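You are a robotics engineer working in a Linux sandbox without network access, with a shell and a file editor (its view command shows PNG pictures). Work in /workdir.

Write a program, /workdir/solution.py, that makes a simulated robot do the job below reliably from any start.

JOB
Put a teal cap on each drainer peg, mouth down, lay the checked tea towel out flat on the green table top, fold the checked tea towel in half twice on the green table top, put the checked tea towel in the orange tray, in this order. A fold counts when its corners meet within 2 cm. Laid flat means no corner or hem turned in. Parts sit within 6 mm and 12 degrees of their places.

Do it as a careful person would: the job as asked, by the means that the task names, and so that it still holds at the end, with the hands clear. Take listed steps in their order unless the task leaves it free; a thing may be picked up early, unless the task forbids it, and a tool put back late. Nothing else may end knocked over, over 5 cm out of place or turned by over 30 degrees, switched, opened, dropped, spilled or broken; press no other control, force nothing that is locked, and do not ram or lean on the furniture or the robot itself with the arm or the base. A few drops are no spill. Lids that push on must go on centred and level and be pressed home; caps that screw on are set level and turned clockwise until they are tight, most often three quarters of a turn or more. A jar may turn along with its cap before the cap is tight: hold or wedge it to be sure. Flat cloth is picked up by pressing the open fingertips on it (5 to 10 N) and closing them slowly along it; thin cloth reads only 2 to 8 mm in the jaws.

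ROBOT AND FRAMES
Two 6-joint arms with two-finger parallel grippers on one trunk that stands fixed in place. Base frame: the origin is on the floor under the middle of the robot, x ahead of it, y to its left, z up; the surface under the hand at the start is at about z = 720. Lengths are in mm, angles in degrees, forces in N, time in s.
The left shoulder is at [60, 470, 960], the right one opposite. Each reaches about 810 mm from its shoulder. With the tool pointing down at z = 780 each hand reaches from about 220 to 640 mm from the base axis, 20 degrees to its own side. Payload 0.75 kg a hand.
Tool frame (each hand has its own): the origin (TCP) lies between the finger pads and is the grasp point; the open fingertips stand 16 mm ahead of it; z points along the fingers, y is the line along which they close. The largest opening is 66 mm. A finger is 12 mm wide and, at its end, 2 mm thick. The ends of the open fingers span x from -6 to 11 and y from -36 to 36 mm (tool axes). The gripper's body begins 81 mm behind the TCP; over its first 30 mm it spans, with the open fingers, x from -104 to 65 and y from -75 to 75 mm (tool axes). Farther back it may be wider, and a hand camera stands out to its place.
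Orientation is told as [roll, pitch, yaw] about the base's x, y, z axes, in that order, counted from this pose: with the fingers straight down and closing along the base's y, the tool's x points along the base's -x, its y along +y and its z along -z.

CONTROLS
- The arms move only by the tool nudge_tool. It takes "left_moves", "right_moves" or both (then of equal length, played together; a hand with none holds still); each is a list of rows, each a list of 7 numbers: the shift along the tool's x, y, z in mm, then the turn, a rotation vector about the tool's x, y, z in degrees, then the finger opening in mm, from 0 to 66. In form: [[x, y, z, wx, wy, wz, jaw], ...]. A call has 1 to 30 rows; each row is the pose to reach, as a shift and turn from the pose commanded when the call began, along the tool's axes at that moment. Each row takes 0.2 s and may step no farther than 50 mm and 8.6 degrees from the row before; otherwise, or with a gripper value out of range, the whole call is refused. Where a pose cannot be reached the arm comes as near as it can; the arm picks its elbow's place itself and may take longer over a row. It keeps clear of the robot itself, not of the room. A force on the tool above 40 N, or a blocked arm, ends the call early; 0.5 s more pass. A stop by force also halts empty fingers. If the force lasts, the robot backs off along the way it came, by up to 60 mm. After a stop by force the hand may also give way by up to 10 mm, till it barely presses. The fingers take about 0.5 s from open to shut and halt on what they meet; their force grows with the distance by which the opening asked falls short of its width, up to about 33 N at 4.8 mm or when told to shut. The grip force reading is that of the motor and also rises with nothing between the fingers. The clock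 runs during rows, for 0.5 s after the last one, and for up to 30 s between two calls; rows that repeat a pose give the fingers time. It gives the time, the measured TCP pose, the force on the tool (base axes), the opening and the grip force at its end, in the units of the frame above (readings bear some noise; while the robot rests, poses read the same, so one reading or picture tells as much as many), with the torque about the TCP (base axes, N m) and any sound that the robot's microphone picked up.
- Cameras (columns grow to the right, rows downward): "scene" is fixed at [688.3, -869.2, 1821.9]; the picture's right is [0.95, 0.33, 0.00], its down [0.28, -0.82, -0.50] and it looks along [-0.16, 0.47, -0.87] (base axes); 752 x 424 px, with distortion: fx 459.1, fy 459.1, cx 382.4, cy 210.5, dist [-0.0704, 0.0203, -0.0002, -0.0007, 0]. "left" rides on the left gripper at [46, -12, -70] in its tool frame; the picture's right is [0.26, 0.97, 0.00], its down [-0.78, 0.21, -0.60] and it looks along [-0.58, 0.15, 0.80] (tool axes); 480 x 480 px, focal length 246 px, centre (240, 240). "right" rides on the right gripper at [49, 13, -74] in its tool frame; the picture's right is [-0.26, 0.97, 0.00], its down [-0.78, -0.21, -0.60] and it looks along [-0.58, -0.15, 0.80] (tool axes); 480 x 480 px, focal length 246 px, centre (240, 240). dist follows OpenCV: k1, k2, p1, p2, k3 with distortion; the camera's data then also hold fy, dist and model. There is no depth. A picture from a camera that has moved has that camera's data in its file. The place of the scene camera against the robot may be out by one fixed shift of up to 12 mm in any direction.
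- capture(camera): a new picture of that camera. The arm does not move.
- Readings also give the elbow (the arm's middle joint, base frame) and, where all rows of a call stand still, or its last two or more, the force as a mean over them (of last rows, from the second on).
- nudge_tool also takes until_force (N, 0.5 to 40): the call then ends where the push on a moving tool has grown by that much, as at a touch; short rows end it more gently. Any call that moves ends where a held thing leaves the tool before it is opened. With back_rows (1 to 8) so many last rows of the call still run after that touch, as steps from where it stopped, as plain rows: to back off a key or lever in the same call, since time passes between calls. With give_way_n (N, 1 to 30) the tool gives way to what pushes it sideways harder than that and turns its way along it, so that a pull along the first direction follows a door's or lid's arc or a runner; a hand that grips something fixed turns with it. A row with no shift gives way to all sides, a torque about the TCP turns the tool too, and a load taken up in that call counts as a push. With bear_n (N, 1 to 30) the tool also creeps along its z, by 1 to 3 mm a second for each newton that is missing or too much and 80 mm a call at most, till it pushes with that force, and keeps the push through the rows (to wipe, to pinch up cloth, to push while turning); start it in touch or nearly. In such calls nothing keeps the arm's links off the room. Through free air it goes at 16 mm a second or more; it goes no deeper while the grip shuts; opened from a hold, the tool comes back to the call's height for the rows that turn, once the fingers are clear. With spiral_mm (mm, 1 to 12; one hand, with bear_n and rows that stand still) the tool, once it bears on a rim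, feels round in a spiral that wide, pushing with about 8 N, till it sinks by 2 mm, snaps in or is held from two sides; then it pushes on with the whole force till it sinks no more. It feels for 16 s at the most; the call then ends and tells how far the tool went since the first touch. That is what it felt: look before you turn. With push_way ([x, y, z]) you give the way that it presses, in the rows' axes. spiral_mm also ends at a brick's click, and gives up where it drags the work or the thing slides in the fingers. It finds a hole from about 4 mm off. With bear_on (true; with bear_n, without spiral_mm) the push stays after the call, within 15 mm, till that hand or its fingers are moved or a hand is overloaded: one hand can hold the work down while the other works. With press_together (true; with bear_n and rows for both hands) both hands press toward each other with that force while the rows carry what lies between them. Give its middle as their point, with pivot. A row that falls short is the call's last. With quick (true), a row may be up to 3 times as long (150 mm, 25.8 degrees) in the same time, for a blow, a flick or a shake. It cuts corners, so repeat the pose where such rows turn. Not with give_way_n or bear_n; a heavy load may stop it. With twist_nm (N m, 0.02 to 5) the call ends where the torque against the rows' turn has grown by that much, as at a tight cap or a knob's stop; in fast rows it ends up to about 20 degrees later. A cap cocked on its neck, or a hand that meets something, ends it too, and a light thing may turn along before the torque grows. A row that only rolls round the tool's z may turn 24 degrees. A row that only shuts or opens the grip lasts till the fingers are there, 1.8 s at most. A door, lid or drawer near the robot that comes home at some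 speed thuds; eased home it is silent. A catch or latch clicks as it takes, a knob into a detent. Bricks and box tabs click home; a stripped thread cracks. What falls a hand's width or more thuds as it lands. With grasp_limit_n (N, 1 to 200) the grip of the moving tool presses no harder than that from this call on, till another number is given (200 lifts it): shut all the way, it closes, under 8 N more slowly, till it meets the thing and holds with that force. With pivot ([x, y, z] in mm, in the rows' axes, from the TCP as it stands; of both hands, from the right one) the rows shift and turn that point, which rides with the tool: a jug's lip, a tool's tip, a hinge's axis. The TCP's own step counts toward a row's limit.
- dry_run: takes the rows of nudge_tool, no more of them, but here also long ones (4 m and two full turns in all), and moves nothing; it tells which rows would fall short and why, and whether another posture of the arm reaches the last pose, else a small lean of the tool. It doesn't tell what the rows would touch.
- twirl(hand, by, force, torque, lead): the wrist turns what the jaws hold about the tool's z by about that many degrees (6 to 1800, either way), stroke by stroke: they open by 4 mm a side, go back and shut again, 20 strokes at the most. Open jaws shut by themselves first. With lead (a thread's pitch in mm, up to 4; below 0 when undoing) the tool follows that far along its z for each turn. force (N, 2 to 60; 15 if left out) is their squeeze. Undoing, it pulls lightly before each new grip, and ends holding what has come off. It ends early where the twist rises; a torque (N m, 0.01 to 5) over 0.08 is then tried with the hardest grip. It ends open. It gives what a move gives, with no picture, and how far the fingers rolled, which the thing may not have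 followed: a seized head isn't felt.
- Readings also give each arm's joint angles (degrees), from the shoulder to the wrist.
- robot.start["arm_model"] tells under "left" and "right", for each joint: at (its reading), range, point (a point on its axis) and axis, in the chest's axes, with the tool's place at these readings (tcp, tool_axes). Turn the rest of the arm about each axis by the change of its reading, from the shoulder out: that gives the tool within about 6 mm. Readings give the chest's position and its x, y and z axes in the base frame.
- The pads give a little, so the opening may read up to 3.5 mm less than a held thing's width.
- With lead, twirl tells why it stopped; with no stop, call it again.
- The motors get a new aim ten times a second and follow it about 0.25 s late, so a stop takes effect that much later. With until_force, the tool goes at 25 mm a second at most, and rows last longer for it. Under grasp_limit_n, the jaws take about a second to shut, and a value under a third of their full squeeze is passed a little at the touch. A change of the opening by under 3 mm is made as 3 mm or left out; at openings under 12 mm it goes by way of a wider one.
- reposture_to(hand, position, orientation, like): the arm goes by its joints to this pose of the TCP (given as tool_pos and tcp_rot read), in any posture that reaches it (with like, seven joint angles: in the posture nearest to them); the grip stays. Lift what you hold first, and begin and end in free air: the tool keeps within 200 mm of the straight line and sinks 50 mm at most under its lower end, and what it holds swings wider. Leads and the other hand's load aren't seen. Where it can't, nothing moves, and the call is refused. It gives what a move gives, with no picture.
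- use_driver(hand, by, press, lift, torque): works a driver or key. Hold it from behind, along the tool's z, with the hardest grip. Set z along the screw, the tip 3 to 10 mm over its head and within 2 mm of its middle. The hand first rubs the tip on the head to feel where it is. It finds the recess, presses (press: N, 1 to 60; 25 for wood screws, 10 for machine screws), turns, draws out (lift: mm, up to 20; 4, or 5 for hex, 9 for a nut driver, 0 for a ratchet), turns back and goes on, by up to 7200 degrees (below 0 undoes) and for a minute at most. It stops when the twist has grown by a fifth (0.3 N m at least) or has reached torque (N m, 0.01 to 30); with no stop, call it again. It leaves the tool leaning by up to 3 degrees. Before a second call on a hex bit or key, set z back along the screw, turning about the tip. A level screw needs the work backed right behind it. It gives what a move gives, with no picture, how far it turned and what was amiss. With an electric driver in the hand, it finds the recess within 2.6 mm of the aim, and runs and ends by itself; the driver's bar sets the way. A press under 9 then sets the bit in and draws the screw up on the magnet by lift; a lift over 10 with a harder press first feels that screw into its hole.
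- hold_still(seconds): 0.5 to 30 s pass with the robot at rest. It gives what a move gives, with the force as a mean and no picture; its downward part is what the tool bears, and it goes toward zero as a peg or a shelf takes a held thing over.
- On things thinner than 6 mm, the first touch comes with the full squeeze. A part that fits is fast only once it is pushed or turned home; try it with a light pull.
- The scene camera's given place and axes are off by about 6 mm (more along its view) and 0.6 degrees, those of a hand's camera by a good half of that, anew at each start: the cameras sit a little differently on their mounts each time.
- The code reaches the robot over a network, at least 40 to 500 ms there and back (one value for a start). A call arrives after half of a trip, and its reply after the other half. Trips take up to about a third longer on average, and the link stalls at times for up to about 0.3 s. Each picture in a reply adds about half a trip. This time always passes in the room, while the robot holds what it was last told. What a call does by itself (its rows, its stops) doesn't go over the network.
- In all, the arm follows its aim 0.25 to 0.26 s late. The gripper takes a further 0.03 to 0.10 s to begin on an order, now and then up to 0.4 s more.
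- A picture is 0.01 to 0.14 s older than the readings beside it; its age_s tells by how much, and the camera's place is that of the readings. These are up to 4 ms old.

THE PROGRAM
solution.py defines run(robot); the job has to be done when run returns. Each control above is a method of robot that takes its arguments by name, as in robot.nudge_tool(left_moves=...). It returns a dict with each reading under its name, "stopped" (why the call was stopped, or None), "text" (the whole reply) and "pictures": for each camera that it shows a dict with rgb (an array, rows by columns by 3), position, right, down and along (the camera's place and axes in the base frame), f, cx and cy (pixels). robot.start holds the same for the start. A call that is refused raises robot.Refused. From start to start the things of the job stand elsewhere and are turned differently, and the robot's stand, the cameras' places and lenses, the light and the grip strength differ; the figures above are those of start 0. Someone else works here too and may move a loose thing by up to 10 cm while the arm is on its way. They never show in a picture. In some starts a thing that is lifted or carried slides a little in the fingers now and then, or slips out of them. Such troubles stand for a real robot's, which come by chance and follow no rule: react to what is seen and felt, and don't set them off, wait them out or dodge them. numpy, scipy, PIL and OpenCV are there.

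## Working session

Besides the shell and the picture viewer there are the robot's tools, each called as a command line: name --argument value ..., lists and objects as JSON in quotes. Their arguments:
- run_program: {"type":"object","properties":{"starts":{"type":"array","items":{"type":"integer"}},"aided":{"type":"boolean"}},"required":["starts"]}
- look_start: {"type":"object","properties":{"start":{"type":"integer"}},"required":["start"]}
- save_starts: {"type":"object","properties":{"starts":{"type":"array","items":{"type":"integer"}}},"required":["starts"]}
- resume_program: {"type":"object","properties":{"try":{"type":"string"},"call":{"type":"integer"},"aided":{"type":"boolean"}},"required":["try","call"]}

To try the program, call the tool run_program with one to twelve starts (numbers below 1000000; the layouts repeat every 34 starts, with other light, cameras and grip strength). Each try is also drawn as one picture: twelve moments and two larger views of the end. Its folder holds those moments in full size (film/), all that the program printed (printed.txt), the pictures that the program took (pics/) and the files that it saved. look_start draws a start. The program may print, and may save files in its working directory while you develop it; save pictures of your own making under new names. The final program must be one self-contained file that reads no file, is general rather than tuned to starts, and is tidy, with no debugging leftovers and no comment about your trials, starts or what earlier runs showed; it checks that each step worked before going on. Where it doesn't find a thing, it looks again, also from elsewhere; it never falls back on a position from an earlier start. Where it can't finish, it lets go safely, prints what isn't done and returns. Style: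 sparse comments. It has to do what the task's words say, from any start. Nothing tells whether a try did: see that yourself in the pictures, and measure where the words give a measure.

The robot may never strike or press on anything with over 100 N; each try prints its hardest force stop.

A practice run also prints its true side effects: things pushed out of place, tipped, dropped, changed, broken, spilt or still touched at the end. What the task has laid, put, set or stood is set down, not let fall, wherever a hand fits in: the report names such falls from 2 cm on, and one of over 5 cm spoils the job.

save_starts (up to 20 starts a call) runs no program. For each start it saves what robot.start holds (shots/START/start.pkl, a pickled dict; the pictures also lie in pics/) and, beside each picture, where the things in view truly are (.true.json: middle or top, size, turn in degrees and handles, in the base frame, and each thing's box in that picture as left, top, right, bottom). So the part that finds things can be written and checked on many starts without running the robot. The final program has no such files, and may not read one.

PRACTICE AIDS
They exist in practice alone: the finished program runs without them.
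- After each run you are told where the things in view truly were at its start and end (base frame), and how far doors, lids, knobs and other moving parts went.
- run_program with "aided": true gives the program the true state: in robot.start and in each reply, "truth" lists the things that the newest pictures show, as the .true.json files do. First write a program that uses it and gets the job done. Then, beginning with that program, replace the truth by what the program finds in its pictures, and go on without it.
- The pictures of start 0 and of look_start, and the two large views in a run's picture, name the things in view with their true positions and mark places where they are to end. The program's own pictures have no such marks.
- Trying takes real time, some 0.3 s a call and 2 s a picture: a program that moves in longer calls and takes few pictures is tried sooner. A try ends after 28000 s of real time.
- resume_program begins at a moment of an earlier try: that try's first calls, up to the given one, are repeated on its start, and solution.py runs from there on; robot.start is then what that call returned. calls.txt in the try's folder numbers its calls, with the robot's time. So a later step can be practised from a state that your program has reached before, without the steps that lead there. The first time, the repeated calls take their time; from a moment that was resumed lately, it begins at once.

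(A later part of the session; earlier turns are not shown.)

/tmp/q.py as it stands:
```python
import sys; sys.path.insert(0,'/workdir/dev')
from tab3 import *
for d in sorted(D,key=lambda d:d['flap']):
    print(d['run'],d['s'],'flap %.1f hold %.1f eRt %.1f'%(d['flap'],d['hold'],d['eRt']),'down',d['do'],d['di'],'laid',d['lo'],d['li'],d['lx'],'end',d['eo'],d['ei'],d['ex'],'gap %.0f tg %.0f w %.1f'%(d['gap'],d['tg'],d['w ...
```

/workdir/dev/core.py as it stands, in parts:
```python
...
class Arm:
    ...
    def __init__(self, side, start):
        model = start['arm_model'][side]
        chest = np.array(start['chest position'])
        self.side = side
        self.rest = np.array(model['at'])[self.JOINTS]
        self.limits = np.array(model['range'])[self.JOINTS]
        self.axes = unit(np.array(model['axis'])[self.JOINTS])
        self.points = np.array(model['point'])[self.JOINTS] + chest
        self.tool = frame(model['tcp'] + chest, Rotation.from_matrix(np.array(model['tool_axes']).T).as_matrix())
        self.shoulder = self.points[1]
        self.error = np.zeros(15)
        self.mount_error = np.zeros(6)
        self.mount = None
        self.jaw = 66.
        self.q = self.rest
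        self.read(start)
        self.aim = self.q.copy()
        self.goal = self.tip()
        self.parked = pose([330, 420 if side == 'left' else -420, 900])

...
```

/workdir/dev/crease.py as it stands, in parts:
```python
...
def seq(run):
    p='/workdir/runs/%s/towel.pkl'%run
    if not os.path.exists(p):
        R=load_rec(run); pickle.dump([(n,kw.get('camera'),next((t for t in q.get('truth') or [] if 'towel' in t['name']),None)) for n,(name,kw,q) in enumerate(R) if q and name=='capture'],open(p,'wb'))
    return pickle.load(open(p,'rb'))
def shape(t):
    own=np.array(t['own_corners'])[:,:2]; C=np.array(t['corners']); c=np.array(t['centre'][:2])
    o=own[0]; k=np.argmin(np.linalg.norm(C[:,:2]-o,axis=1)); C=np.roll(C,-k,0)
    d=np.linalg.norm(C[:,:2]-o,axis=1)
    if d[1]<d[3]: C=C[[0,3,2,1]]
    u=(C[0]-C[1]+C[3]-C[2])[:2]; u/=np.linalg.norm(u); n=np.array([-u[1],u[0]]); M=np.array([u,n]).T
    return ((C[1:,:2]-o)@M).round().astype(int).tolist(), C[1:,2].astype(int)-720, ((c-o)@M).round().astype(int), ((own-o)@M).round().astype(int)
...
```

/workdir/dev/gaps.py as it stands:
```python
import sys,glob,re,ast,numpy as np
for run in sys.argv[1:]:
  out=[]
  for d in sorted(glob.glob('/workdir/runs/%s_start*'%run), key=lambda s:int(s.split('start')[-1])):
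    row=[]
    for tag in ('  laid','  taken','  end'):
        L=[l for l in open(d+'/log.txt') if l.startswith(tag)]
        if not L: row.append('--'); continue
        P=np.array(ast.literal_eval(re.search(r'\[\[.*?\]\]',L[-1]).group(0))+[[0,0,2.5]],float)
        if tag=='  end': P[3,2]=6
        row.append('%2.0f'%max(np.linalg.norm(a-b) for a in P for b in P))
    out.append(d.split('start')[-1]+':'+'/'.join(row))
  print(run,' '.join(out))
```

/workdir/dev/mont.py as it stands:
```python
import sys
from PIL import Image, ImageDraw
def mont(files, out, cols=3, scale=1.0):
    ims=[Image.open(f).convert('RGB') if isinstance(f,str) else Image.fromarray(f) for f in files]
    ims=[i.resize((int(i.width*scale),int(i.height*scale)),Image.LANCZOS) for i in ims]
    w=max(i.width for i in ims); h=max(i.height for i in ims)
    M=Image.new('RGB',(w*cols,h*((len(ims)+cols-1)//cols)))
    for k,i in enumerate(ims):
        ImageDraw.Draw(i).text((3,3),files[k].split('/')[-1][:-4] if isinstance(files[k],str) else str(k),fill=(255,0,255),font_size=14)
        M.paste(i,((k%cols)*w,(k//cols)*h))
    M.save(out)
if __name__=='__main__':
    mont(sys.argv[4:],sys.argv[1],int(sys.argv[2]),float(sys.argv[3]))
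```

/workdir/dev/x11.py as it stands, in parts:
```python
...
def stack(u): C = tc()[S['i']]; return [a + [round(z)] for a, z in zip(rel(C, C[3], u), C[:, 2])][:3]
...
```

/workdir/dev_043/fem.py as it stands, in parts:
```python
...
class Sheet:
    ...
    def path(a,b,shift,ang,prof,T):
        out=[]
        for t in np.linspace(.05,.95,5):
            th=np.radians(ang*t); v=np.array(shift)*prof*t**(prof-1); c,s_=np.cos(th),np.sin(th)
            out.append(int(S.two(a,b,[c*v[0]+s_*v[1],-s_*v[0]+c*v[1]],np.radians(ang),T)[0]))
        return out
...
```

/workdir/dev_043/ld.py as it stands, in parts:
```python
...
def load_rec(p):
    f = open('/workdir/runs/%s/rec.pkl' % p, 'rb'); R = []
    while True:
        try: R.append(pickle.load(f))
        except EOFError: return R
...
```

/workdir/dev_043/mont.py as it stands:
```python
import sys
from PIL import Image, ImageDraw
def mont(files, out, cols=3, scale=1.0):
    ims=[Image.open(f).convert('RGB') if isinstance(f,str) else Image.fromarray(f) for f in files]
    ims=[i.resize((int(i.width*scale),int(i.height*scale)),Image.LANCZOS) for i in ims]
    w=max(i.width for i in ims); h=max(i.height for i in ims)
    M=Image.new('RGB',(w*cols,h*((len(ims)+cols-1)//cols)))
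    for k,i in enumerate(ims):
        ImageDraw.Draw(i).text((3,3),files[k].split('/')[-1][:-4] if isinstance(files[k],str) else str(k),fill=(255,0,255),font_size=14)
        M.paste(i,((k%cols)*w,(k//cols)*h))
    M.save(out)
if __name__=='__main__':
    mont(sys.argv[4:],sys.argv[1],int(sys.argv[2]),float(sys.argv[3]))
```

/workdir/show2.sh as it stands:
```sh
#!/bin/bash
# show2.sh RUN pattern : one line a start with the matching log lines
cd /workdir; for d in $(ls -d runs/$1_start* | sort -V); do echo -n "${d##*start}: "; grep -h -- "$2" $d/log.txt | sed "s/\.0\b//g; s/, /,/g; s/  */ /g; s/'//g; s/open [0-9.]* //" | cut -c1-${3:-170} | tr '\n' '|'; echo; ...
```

```bash
cd /workdir && export OMP_NUM_THREADS=1 && python3 dev/gaps.py 063 && python3 /tmp/q.py | grep '^63' && ./show2.sh 063 'high guess\|low was\|TROUBLE\|!!' 90; python3 dev/tab3.py
```

```text
063 248:14/12/15 249:20/15/14 250:17/14/23 251:13/15/15 252:26/25/24 253:15/12/15 254:17/15/13 255:14/12/14 256:14/12/13 257:13/13/14 258:18/15/22 259:17/18/28
63 252 flap 25.1 hold 26.4 eRt -1.0 down 3 -20 laid 5 -12 -10 end -12 -24 2 gap 24 tg 25 w 2.9
63 250 flap 26.3 hold 27.3 eRt 3.5 down 2 -17 laid 1 -15 -6 end -20 -22 10 gap 23 tg 15 w 10.7
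63 258 flap 26.4 hold 27.4 eRt 4.1 down 0 -21 laid 4 -12 -5 end -17 -22 8 gap 22 tg 16 w 3.0
63 257 flap 26.6 hold 27.6 eRt 1.5 down 2 -17 laid 1 -12 -1 end -11 -12 8 gap 14 tg 13 w 2.7
63 249 flap 26.9 hold 27.8 eRt -1.1 down 3 -16 laid 4 -9 -6 end -10 -10 7 gap 14 tg 14 w 3.0
63 256 flap 27.3 hold 28.1 eRt -2.1 down 3 -16 laid 2 -11 -6 end -10 -11 0 gap 13 tg 12 w 3.8
63 259 flap 28.0 hold 28.7 eRt 1.3 down 2 -20 laid -2 -16 -2 end -23 -27 9 gap 28 tg 17 w 3.0
63 251 flap 28.1 hold 28.8 eRt 2.2 down 1 -17 laid 0 -12 -3 end -12 -12 9 gap 15 tg 14 w 4.1
63 255 flap 28.3 hold 28.9 eRt 0.2 down 0 -16 laid 1 -12 -3 end -10 -10 9 gap 14 tg 12 w 3.1
63 254 flap 28.9 hold 29.4 eRt 2.5 down -5 -22 laid 2 -10 -11 end -11 -12 5 gap 13 tg 15 w 3.4
63 253 flap 29.0 hold 29.5 eRt -2.9 down 1 -19 laid 2 -12 -2 end -10 -13 10 gap 15 tg 12 w 8.3
63 248 flap 30.6 hold 30.8 eRt 2.8 down 2 -15 laid 1 -9 -1 end -11 -11 9 gap 15 tg 12 w 3.0
248:  high guess [4,-1] found [0,7] end [-3,-149]| low was [0,7] found [-1,1] u -19|
249:  high guess [2,-5] found [-3,-1] end [-3,-162]| low was [-3,-1] found [-2,-1] u -18|
250:  !! 76 nudge_tool [stopped in row 3 (left hand): the held thing left the tool; the command| !! 78 nudge_tool [stopped in row 6 (left hand): the held thing left the tool; the command| high guess [1,7] found [-1,-7] end [-3,-152]| low was [-1,-7] found [2,-1] u -18|
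251:  high guess [0,-7] found [-2,-6] end [-14,-156]| low was [-1,-6] found [-3,0] u -26|
252:  high guess [-1,2] found [-2,-2] end [-1,-149]| low was [-2,-2] found [-3,2] u -15|
253:  high guess [1,-4] found [0,0] end [-7,-155]| low was [0,0] found [-5,3] u -21|
254:  high guess [1,-8] found [-4,3] end [-7,-154]| low was [-4,3] found [-4,0] u -18|
255:  !! 57 nudge_tool [stopped in row 8 (left hand): the held thing left the tool; the command| high guess [6,0] found [1,-8] end [-8,-158]| low was [1,-7] found [-1,2] u -23|
256:  high guess [1,7] found [0,-6] end [-6,-154]| low was [0,-6] found [-1,1] u -20|
257:  high guess [-3,1] found [-3,-1] end [-10,-152]| low was [-3,-1] found [-4,0] u -20|
258:  high guess [-1,0] found [-3,3] end [-5,-151]| low was [-3,3] found [-4,4] u -18|
259:  !! 57 nudge_tool [stopped in row 8 (right hand): the held thing left the tool; the comman| high guess [1,3] found [-6,-1] end [-10,-156]| low was [-6,-1] found [-6,4] u -20|
(eo+ei)/2 = -8.09(2.07) +1.23(0.57)*(flap-28) -1.05(0.65)*(hold-30) +0.17(0.34)*(eR) -5.55(2.08)*(low) sd 5.58 n 71
(eo+ei)/2 = -7.85(1.52) +1.16(0.50)*(flap-28) -0.99(0.61)*(hold-30) +0.13(0.20)*(eRt) -5.79(1.66)*(low) sd 5.57 n 71
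(eo+ei)/2 = -8.53(1.61) +1.14(0.50)*(flap-28) -0.93(0.61)*(hold-30) +0.13(0.20)*(eRt) -5.47(1.67)*(low) +1.89(1.53)*(w>5) sd 5.55 n 71
(eo+ei)/2 = -7.98(1.26) +1.20(0.22)*(di+18) +0.09(0.17)*(eRt) -4.49(1.39)*(low) +0.84(1.32)*(w>5) sd 4.79 n 71
(eo+ei)/2 = -7.50(0.89) +1.93(0.26)*(mid+113) -3.63(1.13)*(low) -0.20(1.18)*(w>5) sd 4.24 n 71
mid = -112.97(0.55) +0.30(0.18)*(flap-28) -0.37(0.22)*(hold-30) +0.07(0.07)*(eRt) -1.34(0.61)*(low) sd 2.03 n 71
cr = -215.52(1.22) +0.02(0.40)*(flap-28) -0.11(0.49)*(hold-30) +0.03(0.16)*(eRt) -2.85(1.34)*(low) sd 4.48 n 71
lo = +2.41(0.69) +0.38(0.23)*(flap-28) -0.71(0.28)*(hold-30) +0.11(0.09)*(eRt) -0.86(0.75)*(low) sd 2.53 n 71
li = -12.25(0.82) +0.80(0.27)*(flap-28) -1.15(0.33)*(hold-30) +0.00(0.11)*(eRt) -0.60(0.90)*(low) sd 3.03 n 71
lx = -4.09(0.86) -0.32(0.28)*(flap-28) +0.18(0.35)*(hold-30) -0.19(0.11)*(eRt) -1.18(0.94)*(low) sd 3.17 n 71
ex = +9.22(0.78) +0.81(0.12)*(lx) +2.55(0.83)*(w>5) -0.09(0.05)*(eo+10) sd 3.03 n 71
tray ok 0.7464788732394366 table ok 0.9014084507042254
```

```bash
cd /workdir && for s in 250 258 259 252 249 251 253 257; do echo "== $s"; sed -n '/  down/,$p' runs/063_start$s/log.txt | grep -v "^ *f \|folds\|calibrate" | cut -c1-150 | sed 's/, /,/g' | head -16; done
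```

```text
== 250
  down [[2,-17,36],[-17,-11,34],[-13,0,1]] tip [-26,-32] swing -1
  open [[-1,-13,30],[-20,-9,31],[-12,-1,1]]
  laid [[1,-6,3],[-15,0,4],[-13,0,1]]
178 inspect at [544,105,2] [[7,-1,-1],[-7,4,2],[6,-7,1],[-5,3,-1]] open 0.27 top 33 max 17
185 inspect at [544,105,2] [[7,-1,-1],[-7,4,2],[6,-7,1],[-5,3,-1]] open 0.27 top 33 max 17
198 inspect at [484,196,2] [[1,6,-1],[-4,-6,2],[6,6,1],[-4,-6,-1]] open 0.26 top 27 max 16
PACKET [-1,-3] 72 [[1,-5,3],[-14,1,4],[-13,1,1]]
  scoop floor -0.3 miss [0.9,-1.2,-0.7] F [-7,-6,5] [[0,-5,3],[-14,2,5],[-13,1,1]]
  scoop floor -0.3 miss [-3.1,-3.4,-13.2] F [7,6,-8] [[1,-5,3],[-14,1,5],[-13,1,1]]
  taken [[-1,-4,4],[-14,2,4],[-13,1,1]] 10.7 [-130,598]
  rim [[-14,5,6],[-18,2,4],[-12,0,1]] 10.6 [-70,249]
  in [[-19,9,9],[-21,4,7],[-12,2,5]] 10.6 [-65,98]
  end [[-20,10,9],[-22,4,7],[-13,3,5]] 65.9 [-64,98] 1.0048322716461164 True
END 381.8 at [550,-303,7] [[4,14,-1],[0,-8,0],[-6,-6,2],[1,1,-2]] open 0.27 top 31 max 23
== 258
  down [[0,-14,29],[-21,-12,31],[-13,-1,1]] tip [-32,-27] swing -1
  open [[2,-9,24],[-18,-8,27],[-13,-1,1]]
  laid [[4,-5,3],[-12,-2,4],[-13,-1,1]]
155 inspect at [538,111,2] [[6,0,-1],[-6,2,2],[8,-6,1],[-7,3,-1]] open 0.27 top 29 max 18
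162 inspect at [538,111,2] [[6,0,-1],[-6,2,2],[8,-6,1],[-7,3,-1]] open 0.27 top 29 max 18
175 inspect at [478,189,2] [[0,5,-1],[-2,-6,2],[4,7,1],[-2,-7,-1]] open 0.27 top 31 max 16
PACKET [-1,-2] 70 [[3,-3,3],[-11,-1,4],[-12,-1,1]]
  scoop floor 1.7 miss [1.1,0.2,0.6] F [-8,-8,4] [[2,-3,3],[-12,-1,4],[-13,-2,1]]
  scoop floor 1.7 miss [-1.8,-1.0,-9.5] F [8,5,-7] [[2,-3,3],[-12,-1,4],[-13,-2,1]]
  taken [[2,-3,3],[-12,-1,4],[-13,-2,1]] 3.0 [-83,541]
  rim [[-11,3,6],[-17,0,4],[-13,-1,1]] 3.0 [-71,245]
  in [[-17,8,9],[-22,3,8],[-15,2,5]] 3.0 [-70,100]
  end [[-17,8,9],[-22,3,8],[-15,2,5]] 66.1 [-70,100] 1.0397722612570741 True
END 316.7 at [491,-252,7] [[3,14,-1],[0,-8,1],[-5,-4,2],[1,-2,-2]] open 0.27 top 33 max 22
== 259
  down [[2,-13,33],[-20,-10,36],[-14,-2,1]] tip [-35,-28] swing -1
  open [[-4,-7,29],[-19,-5,32],[-14,-2,1]]
  laid [[-2,-2,4],[-16,4,4],[-14,-2,1]]
148 inspect at [536,110,2] [[8,-3,-2],[-6,6,2],[6,-4,2],[-6,0,-2]] open 0.27 top 27 max 17
155 inspect at [536,110,2] [[8,-3,-2],[-6,6,2],[6,-4,2],[-6,0,-2]] open 0.27 top 27 max 17
168 inspect at [476,189,3] [[4,8,-2],[-6,-6,1],[1,5,2],[1,-6,-2]] open 0.27 top 26 max 17
PACKET [0,0] 72 [[-4,2,5],[-16,5,4],[-14,-1,1]]
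  scoop floor 1.8 miss [-0.4,-0.8,-1.7] F [-8,-7,5] [[-3,1,5],[-16,5,4],[-14,-1,1]]
  scoop floor 1.8 miss [-4.4,-0.5,-13.6] F [8,5,-7] [[-3,1,5],[-16,5,4],[-14,-1,1]]
  taken [[-5,2,5],[-17,5,4],[-15,-2,1]] 3.0 [-85,548]
  rim [[-16,7,4],[-22,6,3],[-15,-1,1]] 3.0 [-73,246]
  in [[-22,9,9],[-26,5,8],[-16,0,5]] 3.0 [-79,98]
  end [[-23,9,9],[-27,5,8],[-17,0,5]] 65.7 [-79,98] 1.0575498263936354 True
END 340.0 at [486,-252,7] [[4,17,-2],[-2,-10,1],[-6,-6,2],[4,0,-2]] open 0.27 top 32 max 28
== 252
  down [[3,-19,32],[-20,-16,32],[-16,6,1]] tip [-28,-33] swing -1
  open [[4,-14,24],[-18,-10,28],[-15,7,1]]
  laid [[5,-10,1],[-12,-2,4],[-15,7,1]]
161 inspect at [529,110,2] [[6,0,-1],[-6,1,2],[8,-11,-1],[-7,11,-1]] open 0.27 top 27 max 27
168 inspect at [529,110,2] [[6,0,-1],[-6,1,2],[8,-11,-1],[-7,11,-1]] open 0.27 top 27 max 27
181 inspect at [481,187,2] [[1,6,-1],[-1,-6,2],[11,7,0],[-10,-6,-1]] open 0.27 top 32 max 25
PACKET [0,-1] 70 [[4,-9,2],[-12,-2,4],[-15,6,1]]
  scoop floor 1.5 miss [0.7,-1.4,-0.4] F [-7,-6,4] [[4,-8,1],[-12,-2,4],[-16,6,1]]
  scoop floor 1.5 miss [-1.9,-2.3,-8.6] F [8,6,-7] [[4,-9,1],[-12,-2,4],[-16,6,1]]
  taken [[4,-9,1],[-12,-2,4],[-16,6,1]] 2.9 [-133,588]
  rim [[-2,-4,3],[-17,0,4],[-15,6,1]] 2.9 [-68,247]
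  in [[-12,2,9],[-24,2,8],[-17,7,5]] 2.9 [-69,102]
  end [[-12,2,9],[-24,2,8],[-17,7,5]] 65.7 [-69,102] 0.964232987943243 True
END 349.0 at [545,-298,7] [[3,13,-2],[1,-11,1],[1,1,2],[-4,-4,-2]] open 0.26 top 32 max 24
== 249
  down [[3,-18,35],[-16,-12,35],[-14,-2,1]] tip [-29,-34] swing -1
  open [[2,-10,27],[-15,-6,30],[-13,-1,1]]
  laid [[4,-6,8],[-9,0,4],[-14,-2,1]]
152 inspect at [546,111,4] [[5,0,-2],[-4,3,0],[7,-7,4],[-9,3,-2]] open 0.27 top 27 max 20
159 inspect at [546,111,4] [[5,0,-2],[-4,3,0],[7,-7,4],[-9,3,-2]] open 0.27 top 27 max 20
172 inspect at [486,188,2] [[1,5,-2],[-4,-3,2],[6,6,2],[-3,-9,-2]] open 0.27 top 25 max 18
PACKET [0,-1] 71 [[3,-4,4],[-9,2,4],[-15,-1,1]]
  scoop floor 0.6 miss [2.2,-0.7,0.2] F [-7,-6,5] [[3,-4,4],[-9,2,4],[-15,-1,1]]
  scoop floor 0.6 miss [-1.5,-2.1,-10.1] F [9,6,-8] [[3,-4,5],[-9,2,4],[-15,-1,1]]
  taken [[1,-2,5],[-9,1,4],[-13,-1,1]] 3.0 [-126,590]
  rim [[-7,3,5],[-10,1,4],[-14,-1,1]] 3.0 [-67,241]
  in [[-10,7,9],[-10,3,8],[-14,2,5]] 3.0 [-72,91]
  end [[-10,7,9],[-10,3,8],[-14,2,5]] 65.9 [-72,91] 1.020456844465101 True
END 351.9 at [539,-312,7] [[3,8,-1],[0,-2,1],[-4,-2,2],[1,-6,-2]] open 0.27 top 29 max 14
== 251
  down [[1,-13,34],[-17,-8,34],[-13,-2,1]] tip [-31,-31] swing 4
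  open [[-2,-8,28],[-17,-5,30],[-14,-3,1]]
  laid [[0,-3,4],[-12,3,4],[-13,-2,1]]
164 inspect at [552,117,2] [[6,-2,-2],[-4,6,2],[5,-5,2],[-7,2,-2]] open 0.27 top 28 max 14
171 inspect at [552,117,2] [[6,-2,-2],[-4,6,2],[5,-5,2],[-7,2,-2]] open 0.27 top 28 max 14
185 inspect at [491,200,3] [[3,6,-1],[-5,-4,1],[4,6,1],[-1,-7,-2]] open 0.27 top 26 max 14
PACKET [-1,-3] 69 [[0,-1,4],[-12,4,4],[-14,-1,1]]
  scoop floor -0.9 miss [0.0,-0.4,-0.7] F [-7,-6,5] [[0,-1,4],[-12,3,4],[-14,-1,1]]
  scoop floor -0.9 miss [-1.4,-2.1,-10.1] F [7,6,-8] [[1,0,4],[-11,4,4],[-14,0,1]]
  taken [[0,-1,5],[-11,3,4],[-14,-1,1]] 4.1 [-71,606]
  rim [[-9,8,6],[-12,4,4],[-13,-1,1]] 3.8 [-83,245]
  in [[-12,9,9],[-12,3,8],[-11,-1,5]] 3.8 [-81,98]
  end [[-12,9,9],[-12,3,8],[-11,-1,5]] 65.9 [-81,98] 1.0279615605435108 True
END 424.2 at [482,-303,7] [[3,9,-1],[0,-3,1],[-6,-3,2],[4,-2,-2]] open 0.27 top 30 max 15
== 253
  down [[1,-14,29],[-19,-14,34],[-12,1,1]] tip [-34,-28] swing -1
  open [[0,-6,26],[-16,-8,30],[-12,1,1]]
  laid [[2,-2,4],[-12,0,4],[-12,1,1]]
158 inspect at [539,118,3] [[5,-2,-1],[-6,2,1],[6,-4,1],[-6,3,-2]] open 0.26 top 48 max 14
165 inspect at [539,118,3] [[5,-2,-1],[-6,2,1],[6,-4,1],[-6,3,-2]] open 0.26 top 48 max 14
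178 inspect at [476,186,2] [[3,5,-2],[-2,-6,2],[2,6,2],[-2,-6,-2]] open 0.26 top 33 max 13
PACKET [-1,-3] 70 [[1,1,4],[-12,1,4],[-12,1,1]]
  scoop floor 1.3 miss [1.8,-0.5,-0.3] F [-7,-7,5] [[1,1,4],[-12,1,4],[-12,1,1]]
  scoop floor 1.3 miss [-2.0,-1.4,-10.2] F [9,5,-7] [[1,1,4],[-12,1,4],[-12,1,1]]
  taken [[-2,3,3],[-12,1,4],[-12,1,1]] 8.3 [-88,536]
  rim [[-4,6,4],[-12,1,4],[-13,1,1]] 8.4 [-81,231]
  in [[-10,10,9],[-12,3,8],[-14,1,5]] 8.4 [-81,87]
  end [[-10,10,9],[-13,3,8],[-15,1,5]] 66.0 [-81,87] 1.0321445170462313 True
END 333.9 at [482,-266,7] [[4,10,-1],[0,-4,1],[-6,0,2],[2,-6,-2]] open 0.26 top 38 max 15
== 257
  down [[2,-15,37],[-17,-11,33],[-11,1,1]] tip [-31,-31] swing -1
  open [[-1,-7,30],[-17,-5,29],[-12,1,1]]
  laid [[1,-1,5],[-12,2,4],[-11,1,1]]
146 inspect at [541,108,3] [[5,-2,-1],[-6,4,1],[6,-4,2],[-5,2,-2]] open 0.27 top 30 max 14
153 inspect at [541,108,3] [[5,-2,-1],[-6,4,1],[6,-4,2],[-5,2,-2]] open 0.27 top 30 max 14
166 inspect at [490,194,2] [[4,4,0],[-3,-6,2],[1,6,0],[-1,-6,-2]] open 0.26 top 30 max 13
PACKET [0,-1] 66 [[1,4,3],[-12,2,4],[-11,1,1]]
  scoop floor 1.7 miss [1.1,-0.2,0.1] F [-8,-8,4] [[1,3,3],[-12,1,4],[-11,1,1]]
  scoop floor 1.7 miss [-2.6,-1.3,-8.6] F [6,5,-8] [[1,4,3],[-12,2,4],[-11,1,1]]
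  taken [[1,4,3],[-12,2,4],[-11,1,1]] 2.7 [-119,604]
  rim [[-6,6,5],[-12,2,4],[-12,1,1]] 2.7 [-67,255]
  in [[-11,7,10],[-13,2,8],[-14,2,5]] 2.7 [-75,103]
  end [[-11,8,10],[-12,2,8],[-14,2,5]] 65.9 [-75,103] 1.0338669109002925 True
END 358.6 at [537,-298,7] [[3,9,-1],[1,-3,1],[-5,-2,3],[1,-5,-2]] open 0.26 top 35 max 14
```

```bash
cd /workdir && cat dev/crease.py; python3 - <<'E'
import sys; sys.path.insert(0,'/workdir/dev')
from crease import *
S=[s for s in seq('063_start250') if s[2]]
print(S[-1][2])
E
```

```text
import sys,glob,re,pickle,os; sys.path.insert(0,'/workdir/dev')
from ld import *
def seq(run):
    p='/workdir/runs/%s/towel.pkl'%run
    if not os.path.exists(p):
        R=load_rec(run); pickle.dump([(n,kw.get('camera'),next((t for t in q.get('truth') or [] if 'towel' in t['name']),None)) for n,(name,kw,q) in enumerate(R) if q and name=='capture'],open(p,'wb'))
    return pickle.load(open(p,'rb'))
def shape(t):
    own=np.array(t['own_corners'])[:,:2]; C=np.array(t['corners']); c=np.array(t['centre'][:2])
    o=own[0]; k=np.argmin(np.linalg.norm(C[:,:2]-o,axis=1)); C=np.roll(C,-k,0)
    d=np.linalg.norm(C[:,:2]-o,axis=1)
    if d[1]<d[3]: C=C[[0,3,2,1]]
    u=(C[0]-C[1]+C[3]-C[2])[:2]; u/=np.linalg.norm(u); n=np.array([-u[1],u[0]]); M=np.array([u,n]).T
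    return ((C[1:,:2]-o)@M).round().astype(int).tolist(), C[1:,2].astype(int)-720, ((c-o)@M).round().astype(int), ((own-o)@M).round().astype(int)
if __name__=='__main__':
  rows=[]
  for run in sys.argv[1:]:
    for d in sorted(glob.glob('/workdir/runs/%s_start*'%run)):
        S=[s for s in seq(d.split('/')[-1]) if s[2]]
        P=[s for s in S if s[2]['lies_open']<.35 and np.array(s[2]['own_corners'])[:,2].max()<730 and s[2]['centre'][1]>-100 and s[1]=='scene']
        if not P: continue
        a,b,e=shape(P[0][2]),shape(P[-1][2]),shape(S[-1][2])
        rows.append((e[3][1:3,0].mean(),run,d.split('start')[1],'crease L,R',a[0][0][0],a[0][1][0],'far R',a[0][2][0],'z',a[1],'mid',a[2][0],'top',P[0][2]['top_z']-720,'own',a[3][[2,1],0],'| later',b[0][0][0],b[0][1][0],b[2][0],'| end',e[3][[2,1],0],e[0][0][0],e[0][1][0],e[2][0]))
  for r in sorted(rows,key=lambda r:r[0]): print(*r[1:])
{'name': 'checked tea towel', 'centre': [616.0, -418.0, 729.0], 'corners': [[685.0, -534.0, 737.0], [707.0, -315.0, 725.0], [554.0, -289.0, 726.0], [528.0, -528.0, 731.0]], 'top_z': 751.0, 'own_corners': [[554.0, -289.0, 726.0], [550.0, -311.0, 727.0], [544.0, -309.0, 729.0], [551.0, -302.0, 725.0]], 'lies_open': 0.27}
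```

```bash
cd /workdir && cat dev/ld.py | head -60; cat dev/pics.py; ls runs/063_start250/pics | tail -8; grep -n "TRAY_SIZE\|BOARD_SIZE" dev/core.py | head -4
```

```text
"""offline: rebuild the rig from a try's record"""
import sys, os, pickle, importlib.util, numpy as np, cv2
sys.path.insert(0, '/workdir/dev')
from mont import mont
def module(*parts):
    src = ''.join(open('/workdir/dev/' + p).read() for p in parts)
    m = type(sys)('m'); exec(compile(src, 'parts', 'exec'), m.__dict__); return m
def load_rec(p):
    f = open('/workdir/runs/%s/rec.pkl' % p, 'rb'); R = []
    while True:
        try: R.append(pickle.load(f))
        except EOFError: return R
class Replay:
    def __init__(s, R): s.R = R; s.n = 0; s.start = R[0][2]
    def __getattr__(s, name):
        def call(**kw):
            s.n += 1; assert s.R[s.n][0] == name, (s.n, name, s.R[s.n][0]); return s.R[s.n][2]
        return call
def rig_of(m, run):
    r = Replay(load_rec(run)); H = m.Hands(r); rig = m.Rig(r, H); rig.survey(); return r, H, rig
def views_of(m, r, H, rig):
    """all later pictures: (call, view, truth)"""
    out = []
    while r.n + 1 < len(r.R):
        name, kw, q = r.R[r.n + 1]
        if name == 'capture': v = rig.look(kw['camera']); out.append((r.n, v, q.get('truth')))
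        else:
            r.n += 1
            if 'left_width' in q:
                for a in H.arms.values(): a.read(q)
    return out
"""pics.py out cols size x0,y0,x1,y1 run:call[,call] ... : crops of recorded pictures; run: alone lists the captures"""
import sys; sys.path.insert(0,'/workdir/dev')
from ld import *
if sys.argv[1]=='ls':
    for run in sys.argv[2:]:
        print(run, ' '.join('%d%s'%(n,kw['camera'][0]) for n,(name,kw,q) in enumerate(load_rec(run)) if name=='capture' and n>20))
    sys.exit()
out,cols,size=sys.argv[1],int(sys.argv[2]),int(sys.argv[3]); box=list(map(int,sys.argv[4].split(','))); T=[]
for spec in sys.argv[5:]:
    run,calls=spec.split(':'); R=load_rec(run)
    if calls[0]=='-': calls=','.join(str(n) for n in eval('np.array([n for n,r in enumerate(R) if r[1].get("camera")=="left"])[np.r_[%s]]'%calls.replace('~',':')))
    for n in calls.split(','):
        name,kw,q=R[int(n)]; im=q['pictures'][kw['camera']]['rgb'][box[1]:box[3],box[0]:box[2]]
        im=np.clip(im*(215/np.percentile(im,97)),0,255).astype(np.uint8)
        im=cv2.resize(im,(size,size*(box[3]-box[1])//(box[2]-box[0])),interpolation=cv2.INTER_CUBIC)[...,::-1].copy()
        if os.environ.get('ROT'): im=cv2.rotate(im,cv2.ROTATE_90_CLOCKWISE if os.environ['ROT']=='1' else cv2.ROTATE_90_COUNTERCLOCKWISE)
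        cv2.putText(im,run[9:]+':'+n,(3,14),0,.45,(255,0,255),1); T.append(im)
while len(T)%cols: T.append(T[0]*0)
cv2.imwrite(out,np.vstack([np.hstack(T[i:i+cols]) for i in range(0,len(T),cols)]))
247_right.json
247_right.png
252_right.json
252_right.png
253_scene.json
253_scene.png
254_right.json
254_right.png
15:BOARD_SIZE = (170., 300.)
17:TRAY_SIZE = (300., 230.)
589:        board = at_height(rectangle(x[52:55], BOARD_SIZE)[::-1], BOARD_Z)
610:            if np.abs(np.sort(size) - BOARD_SIZE).max() < 45:
```

```bash
cd /workdir && export OMP_NUM_THREADS=1 && cat > dev/topview.py <<'E'
"""topview.py out RUN_start.. : last right picture rectified onto the tray plane, with true corners"""
import sys; sys.path.insert(0,'/workdir/dev')
from ld import *
T=[]
for run in sys.argv[2:]:
    R=load_rec(run); n=[n for n,r in enumerate(R) if r[0]=='capture' and r[1]['camera']=='right'][-1]
    q=R[n][2]; p=q['pictures']['right']; t=next(t for t in q['truth'] if 'towel' in t['name']); c=np.array(t['centre'])
    g=np.stack(np.meshgrid(np.arange(150,-150,-.625),np.arange(115,-115,-.625)),-1)[...,::-1]+c[:2]
    P=np.dstack([g,np.full(g.shape[:2],730.)])-p['position']
    d=P@p['along']; u=P@p['right']/d*p['f']+p['cx']; v=P@p['down']/d*p['f']+p['cy']
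    im=cv2.remap(p['rgb'],u.astype('f4'),v.astype('f4'),cv2.INTER_CUBIC); im=np.clip(im*(225/np.percentile(im,97)),0,255).astype('u1')[...,::-1].copy()
    cv2.putText(im,run,(3,14),0,.45,(255,0,255),1); T.append(im)
while len(T)%4: T.append(T[0]*0)
cv2.imwrite(sys.argv[1],np.vstack([np.hstack(T[i:i+4]) for i in range(0,len(T),4)]))
E
python3 dev/topview.py v/m.png 063_start{250,258,259,252,249,251,253,257} 061_start{228,230,231,226}
```

```text
(no output)
```

View /workdir/v/m.png

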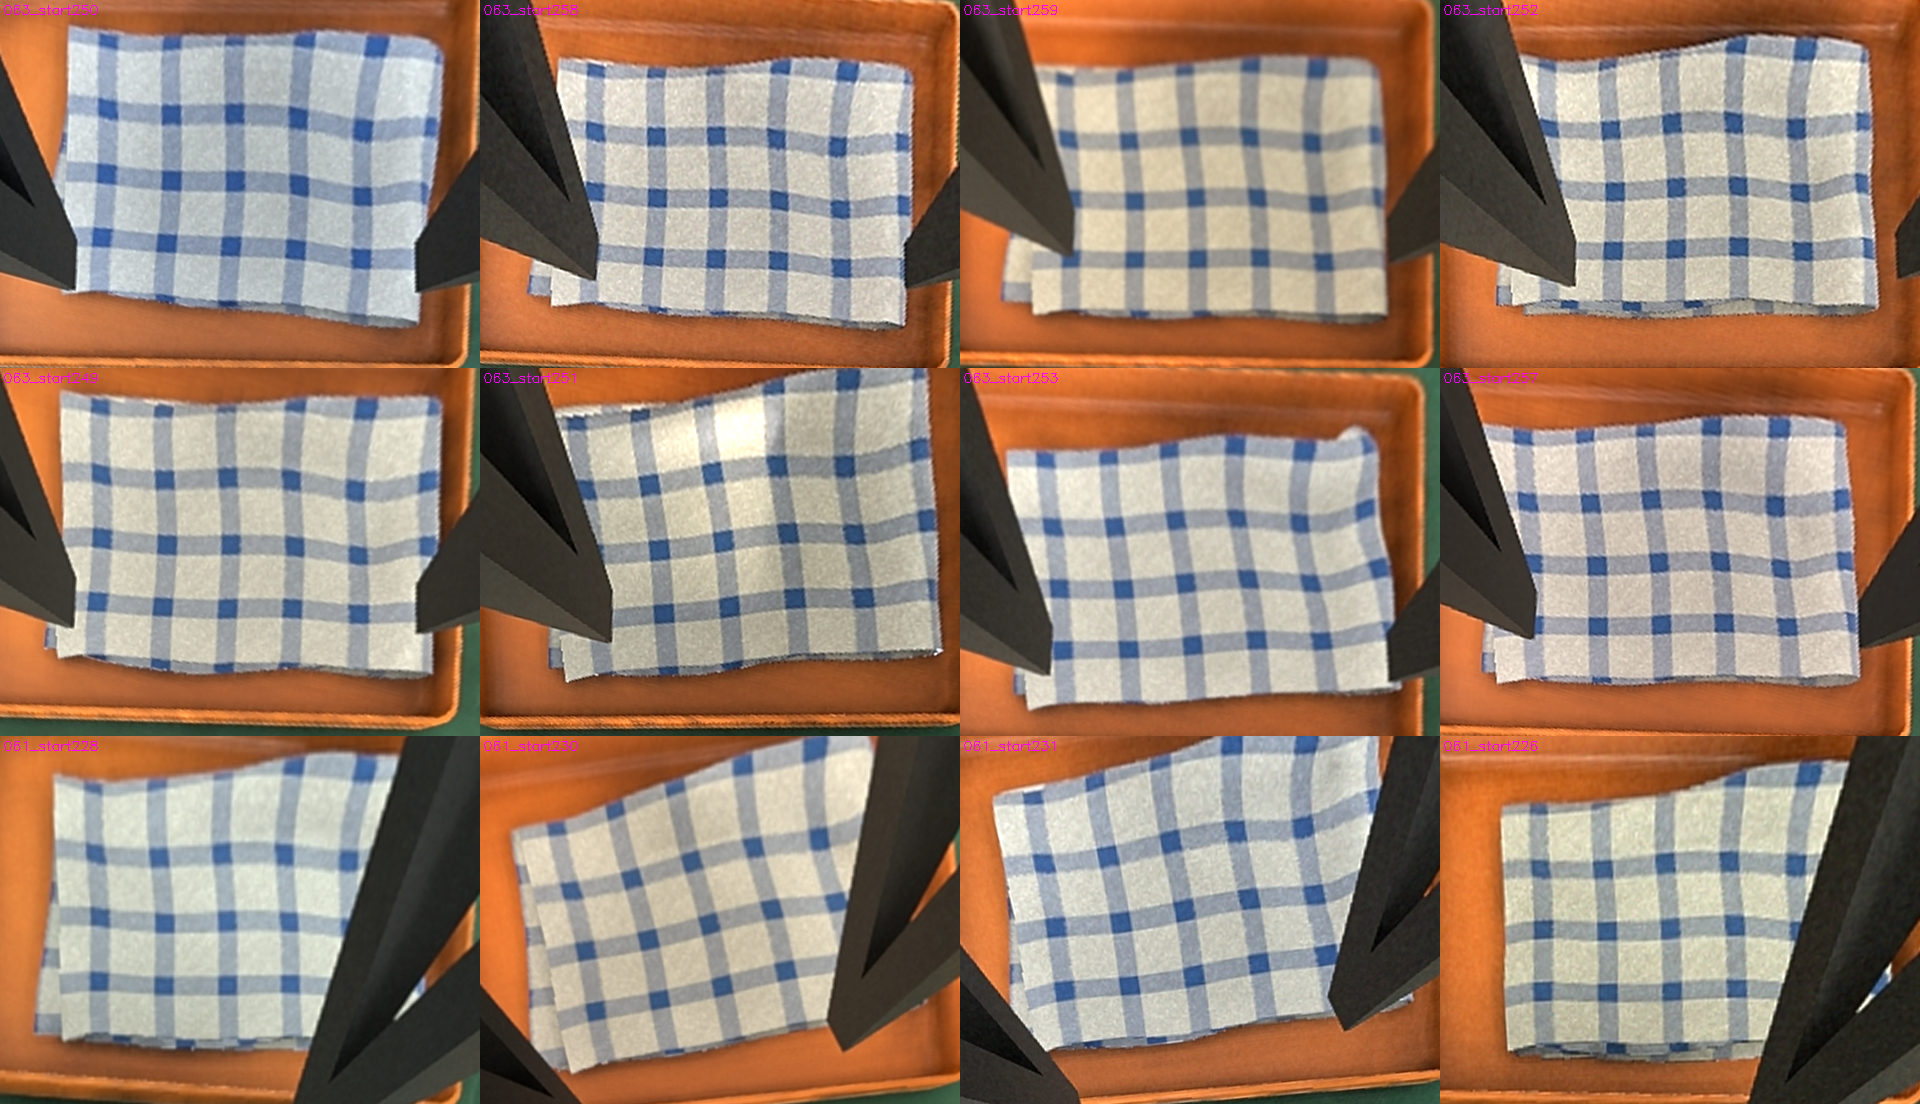

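```bash
cd /workdir && ls runs/059_start212 | grep -v jpg; ls dev | head -100; for r in 046_start200 059_start212 060_start212 061_start224; do echo "== $r"; f=$(ls runs/$r/*.py 2>/dev/null | head -1); [ -n "$f" ] && sed -n '/def fold_across/,/def fold_again/p' $f; done
```

```text
calls.txt
film
film.png
log.txt
moves.pkl
pics
printed.txt
rec.pkl
solution.py
towel.pkl
base0.py
br.py
calib.pkl
calib2.py
calib_study.py
capdbg.py
caps.py
chg.py
cloth.py
cloth_v1.py
clothdbg.py
col.py
core.py
counter.txt
crease.py
creep.py
crop.py
dbg.py
dbg2.py
drag.py
e1.py
e10.py
e11.py
e12.py
e13.py
e14.py
e15.py
e2.py
e3.py
e4.py
e5.py
e6.py
e7.py
e8.py
e9.py
ends.py
fake.py
fake2.py
fem.py
final_044.py
fing.py
fing2.py
flap.py
flap2.py
flap3.py
flap4.py
fold.py
fold_060.py
fold_v1.py
foot.py
fric.py
fric2.py
gaps.py
hems.py
holds.txt
hunt.py
hunt2.py
ik.py
ik2.py
lab2.py
land.py
layouts.py
ld.py
lookouts.py
main.py
mont.py
moved.py
nearc.py
pegdbg.py
pics.py
prev.py
prof.py
putdbg.py
rel.py
resume.txt
slack.py
snap.py
snap1.py
state.py
states
strip.py
sw.py
sw2.py
tab.py
tab2.py
tab3.py
topview.py
tr.py
traces.py
variants.txt
vis.py
x10.py
x11.py
x12.py
x13.py
x2.py
x3.py
x4.py
x5.py
x6.py
== 046_start200
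    def fold_across(self):
        """Carries the near end up, which draws the far end in, then over and down onto the far end."""
        holds, corner, bend, u, flap = self.take_end()
        n = across(u)
        back = (270 - holds[:, 0].min()) / u[0]
        self.carry(holds, u, [(max(back, 0) + 8, 130, 22, 45), (back, 285, 15, 85)], 20)
        self.check_hold(SIDES)
        self.carry(holds, u, [(back + 9, 202, 15, 100), (back + 97, 170, 25, 120), (back + 146, 122, 30, 138)], 20)
        far = corner + (back + 272) * u + 19 * n
        seen = self.close_up(SIDES, 724)
        found = seen.corner_near(far, u + n, 35)
        end = None if found is None else seen.corner_near(found - 152 * n - 3 * u, u - n, 20)
        peek('high', self, far, found, end)
        far = far if found is None else found
        a, b = unit(bend - corner), unit(-152 * n - 3 * u if end is None else end - far)
        mirror = np.outer(b, a) - np.outer(across(b), across(a))
        u = -mirror @ u
        n = across(u)
        holds = far - (8 + .75 * flap) * u - 32 * n + [0 * u, mirror @ (holds[1] - holds[0]) + 3 * n]
        self.carry(holds, u, [(-16, 70, 37, 178), (-5, 34, 42, 178)], 12)
        found = self.close_up(['left'], 722.5).corner_near(far, u + n, 25)
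        peek('low', self, far, found, u)
        holds = holds + (0 if found is None else found - far)
        self.carry(holds, u, [(-2, 21, 42, 178)], 8)
        self.release(holds, u)
        self.withdraw(holds.mean(0), ((40, 150), (60, 100), (70, 50), (70, 0)))
        self.middle = holds.mean(0) - 60 * u

    def fold_again(self):
== 059_start212
    def fold_across(self):
        """Carries the near end up, which draws the far end in, then over and down onto the far end."""
        holds, corner, bend, u, flap = self.take_end()
        n = across(u)
        back = (270 - holds[:, 0].min()) / u[0]
        self.carry(holds, u, [(max(back, 0) + 8, 130, 22, 45), (back, 285, 15, 85)], 20)
        self.check_hold(SIDES)
        self.carry(holds, u, [(back + 9, 202, 15, 100), (back + 97, 170, 25, 120), (back + 146, 122, 30, 138)], 20)
        far = corner + (back + 272) * u + 19 * n
        seen = self.close_up(SIDES, 724)
        found = seen.corner_near(far, u + n, 35)
        end = None if found is None else seen.corner_near(found - 152 * n - 3 * u, u - n, 20)
        peek('high', self, far, found, end)
        far = far if found is None else found
        a, b = unit(bend - corner), unit(-152 * n - 3 * u if end is None else end - far)
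        mirror = np.outer(b, a) - np.outer(across(b), across(a))
        u = -mirror @ u
        n = across(u)
        holds = far - (8 + .75 * flap) * u - 31 * n + [0 * u, mirror @ (holds[1] - holds[0]) + 3 * n]
        self.land(holds, u, far)

    def land(self, holds, u, far):
        """Lowers the carried end onto the far one, aiming anew at that one's corner from close by."""
        self.carry(holds, u, [(-16, 70, 37, 178), (-5, 34, 42, 178)], 12)
        found = self.close_up(['left'], 722.5).corner_near(far, u + across(u), 25)
        peek('low', self, far, found, u)
        holds = holds + (0 if found is None else found - far)
        self.carry(holds, u, [(-2, 21, 42, 178)], 8)
        self.release(holds, u)
        self.withdraw(holds.mean(0), ((40, 150), (60, 100), (70, 50), (70, 0)))
        self.middle = holds.mean(0) - 60 * u

    def fold_again(self):
== 060_start212
    def fold_across(self):
        """Carries the near end up, which draws the far end in, then over and down onto the far end."""
        holds, corner, bend, u, flap = self.take_end()
        n = across(u)
        back = (270 - holds[:, 0].min()) / u[0]
        self.carry(holds, u, [(max(back, 0) + 8, 130, 22, 45), (back, 285, 15, 85)], 20)
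        self.check_hold(SIDES)
        self.carry(holds, u, [(back + a, *b) for a, *b in V['loop']], 20)
        far = corner + (back + 272) * u + 19 * n
        seen = self.close_up(SIDES, 724)
        found = seen.corner_near(far, u + n, 35)
        end = None if found is None else seen.corner_near(found - 152 * n - 3 * u, u - n, 20)
        peek('high', self, far, found, end)
        far = far if found is None else found
        a, b = unit(bend - corner), unit(-152 * n - 3 * u if end is None else end - far)
        mirror = np.outer(b, a) - np.outer(across(b), across(a))
        u = -mirror @ u
        n = across(u)
        holds = far - (16.5 + flap / 2) * u - 31 * n + [0 * u, mirror @ (holds[1] - holds[0]) + 3 * n]
        self.land(holds, u, far)

    def land(self, holds, u, far):
        """Lowers the carried end onto the far one, aiming anew at that one's corner from close by."""
        self.carry(holds, u, [(-16, 70, 37, 178), (-5, 34, 42, 178)], 12)
        found = self.close_up(['left'], 722.5).corner_near(far, u + across(u), 25)
        peek('low', self, far, found, u)
        holds = holds + (0 if found is None else found - far)
        self.carry(holds, u, [(-2, 21, 42, 178)], 8)
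        self.release(holds, u)
        self.withdraw(holds.mean(0), ((40, 150), (60, 100), (70, 50), (70, 0)))
        self.middle = holds.mean(0) - 60 * u

    def fold_again(self):
== 061_start224
    def fold_across(self):
        """Carries the near end up, which draws the far end in, then over and down onto the far end."""
        holds, corner, bend, u, flap = self.take_end()
        n = across(u)
        back = (270 - holds[:, 0].min()) / u[0]
        self.carry(holds, u, [(max(back, 0) + 8, 130, 22, 45), (back, 285, 15, 85)], 20)
        self.check_hold(SIDES)
        far = corner + (back + 272) * u + 19 * n
        for stops in ([(20, 185, 15, 100), (80, 145, 25, 122), (136, 102, 32, 148)], [(160, 95, 34, 160)]):
            self.carry(holds + back * u, u, stops, 20)
            seen = self.close_up(SIDES, 724)
            found = seen.corner_near(far, u + n, 35)
            end = None if found is None else seen.corner_near(found - 152 * n - 3 * u, u - n, 20)
            if end is not None:
                break
        peek('high', self, far, found, end)
        far = far if found is None else found
        a, b = unit(bend - corner), unit(-152 * n - 3 * u if end is None else end - far)
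        mirror = np.outer(b, a) - np.outer(across(b), across(a))
        u = -mirror @ u
        n = across(u)
        holds = far - (17.5 + flap / 2) * u - 31 * n + [0 * u, mirror @ (holds[1] - holds[0]) + 3 * n]
        self.land(holds, u, far)

    def land(self, holds, u, far):
        """Lowers the carried end onto the far one, aiming anew at that one's corner from close by."""
        self.carry(holds, u, [(-16, 70, 37, 178), (-5, 34, 42, 178)], 12)
        found = self.close_up(['left'], 722.5).corner_near(far, u + across(u), 25)
        peek('low', self, far, found, u)
        holds = holds + (0 if found is None else found - far)
        self.carry(holds, u, [(-2, 21, 42, 178)], 8)
        self.release(holds, u)
        self.withdraw(holds.mean(0), ((40, 150), (60, 100), (70, 50), (70, 0)))
        self.middle = holds.mean(0) - 60 * u

    def fold_again(self):
```

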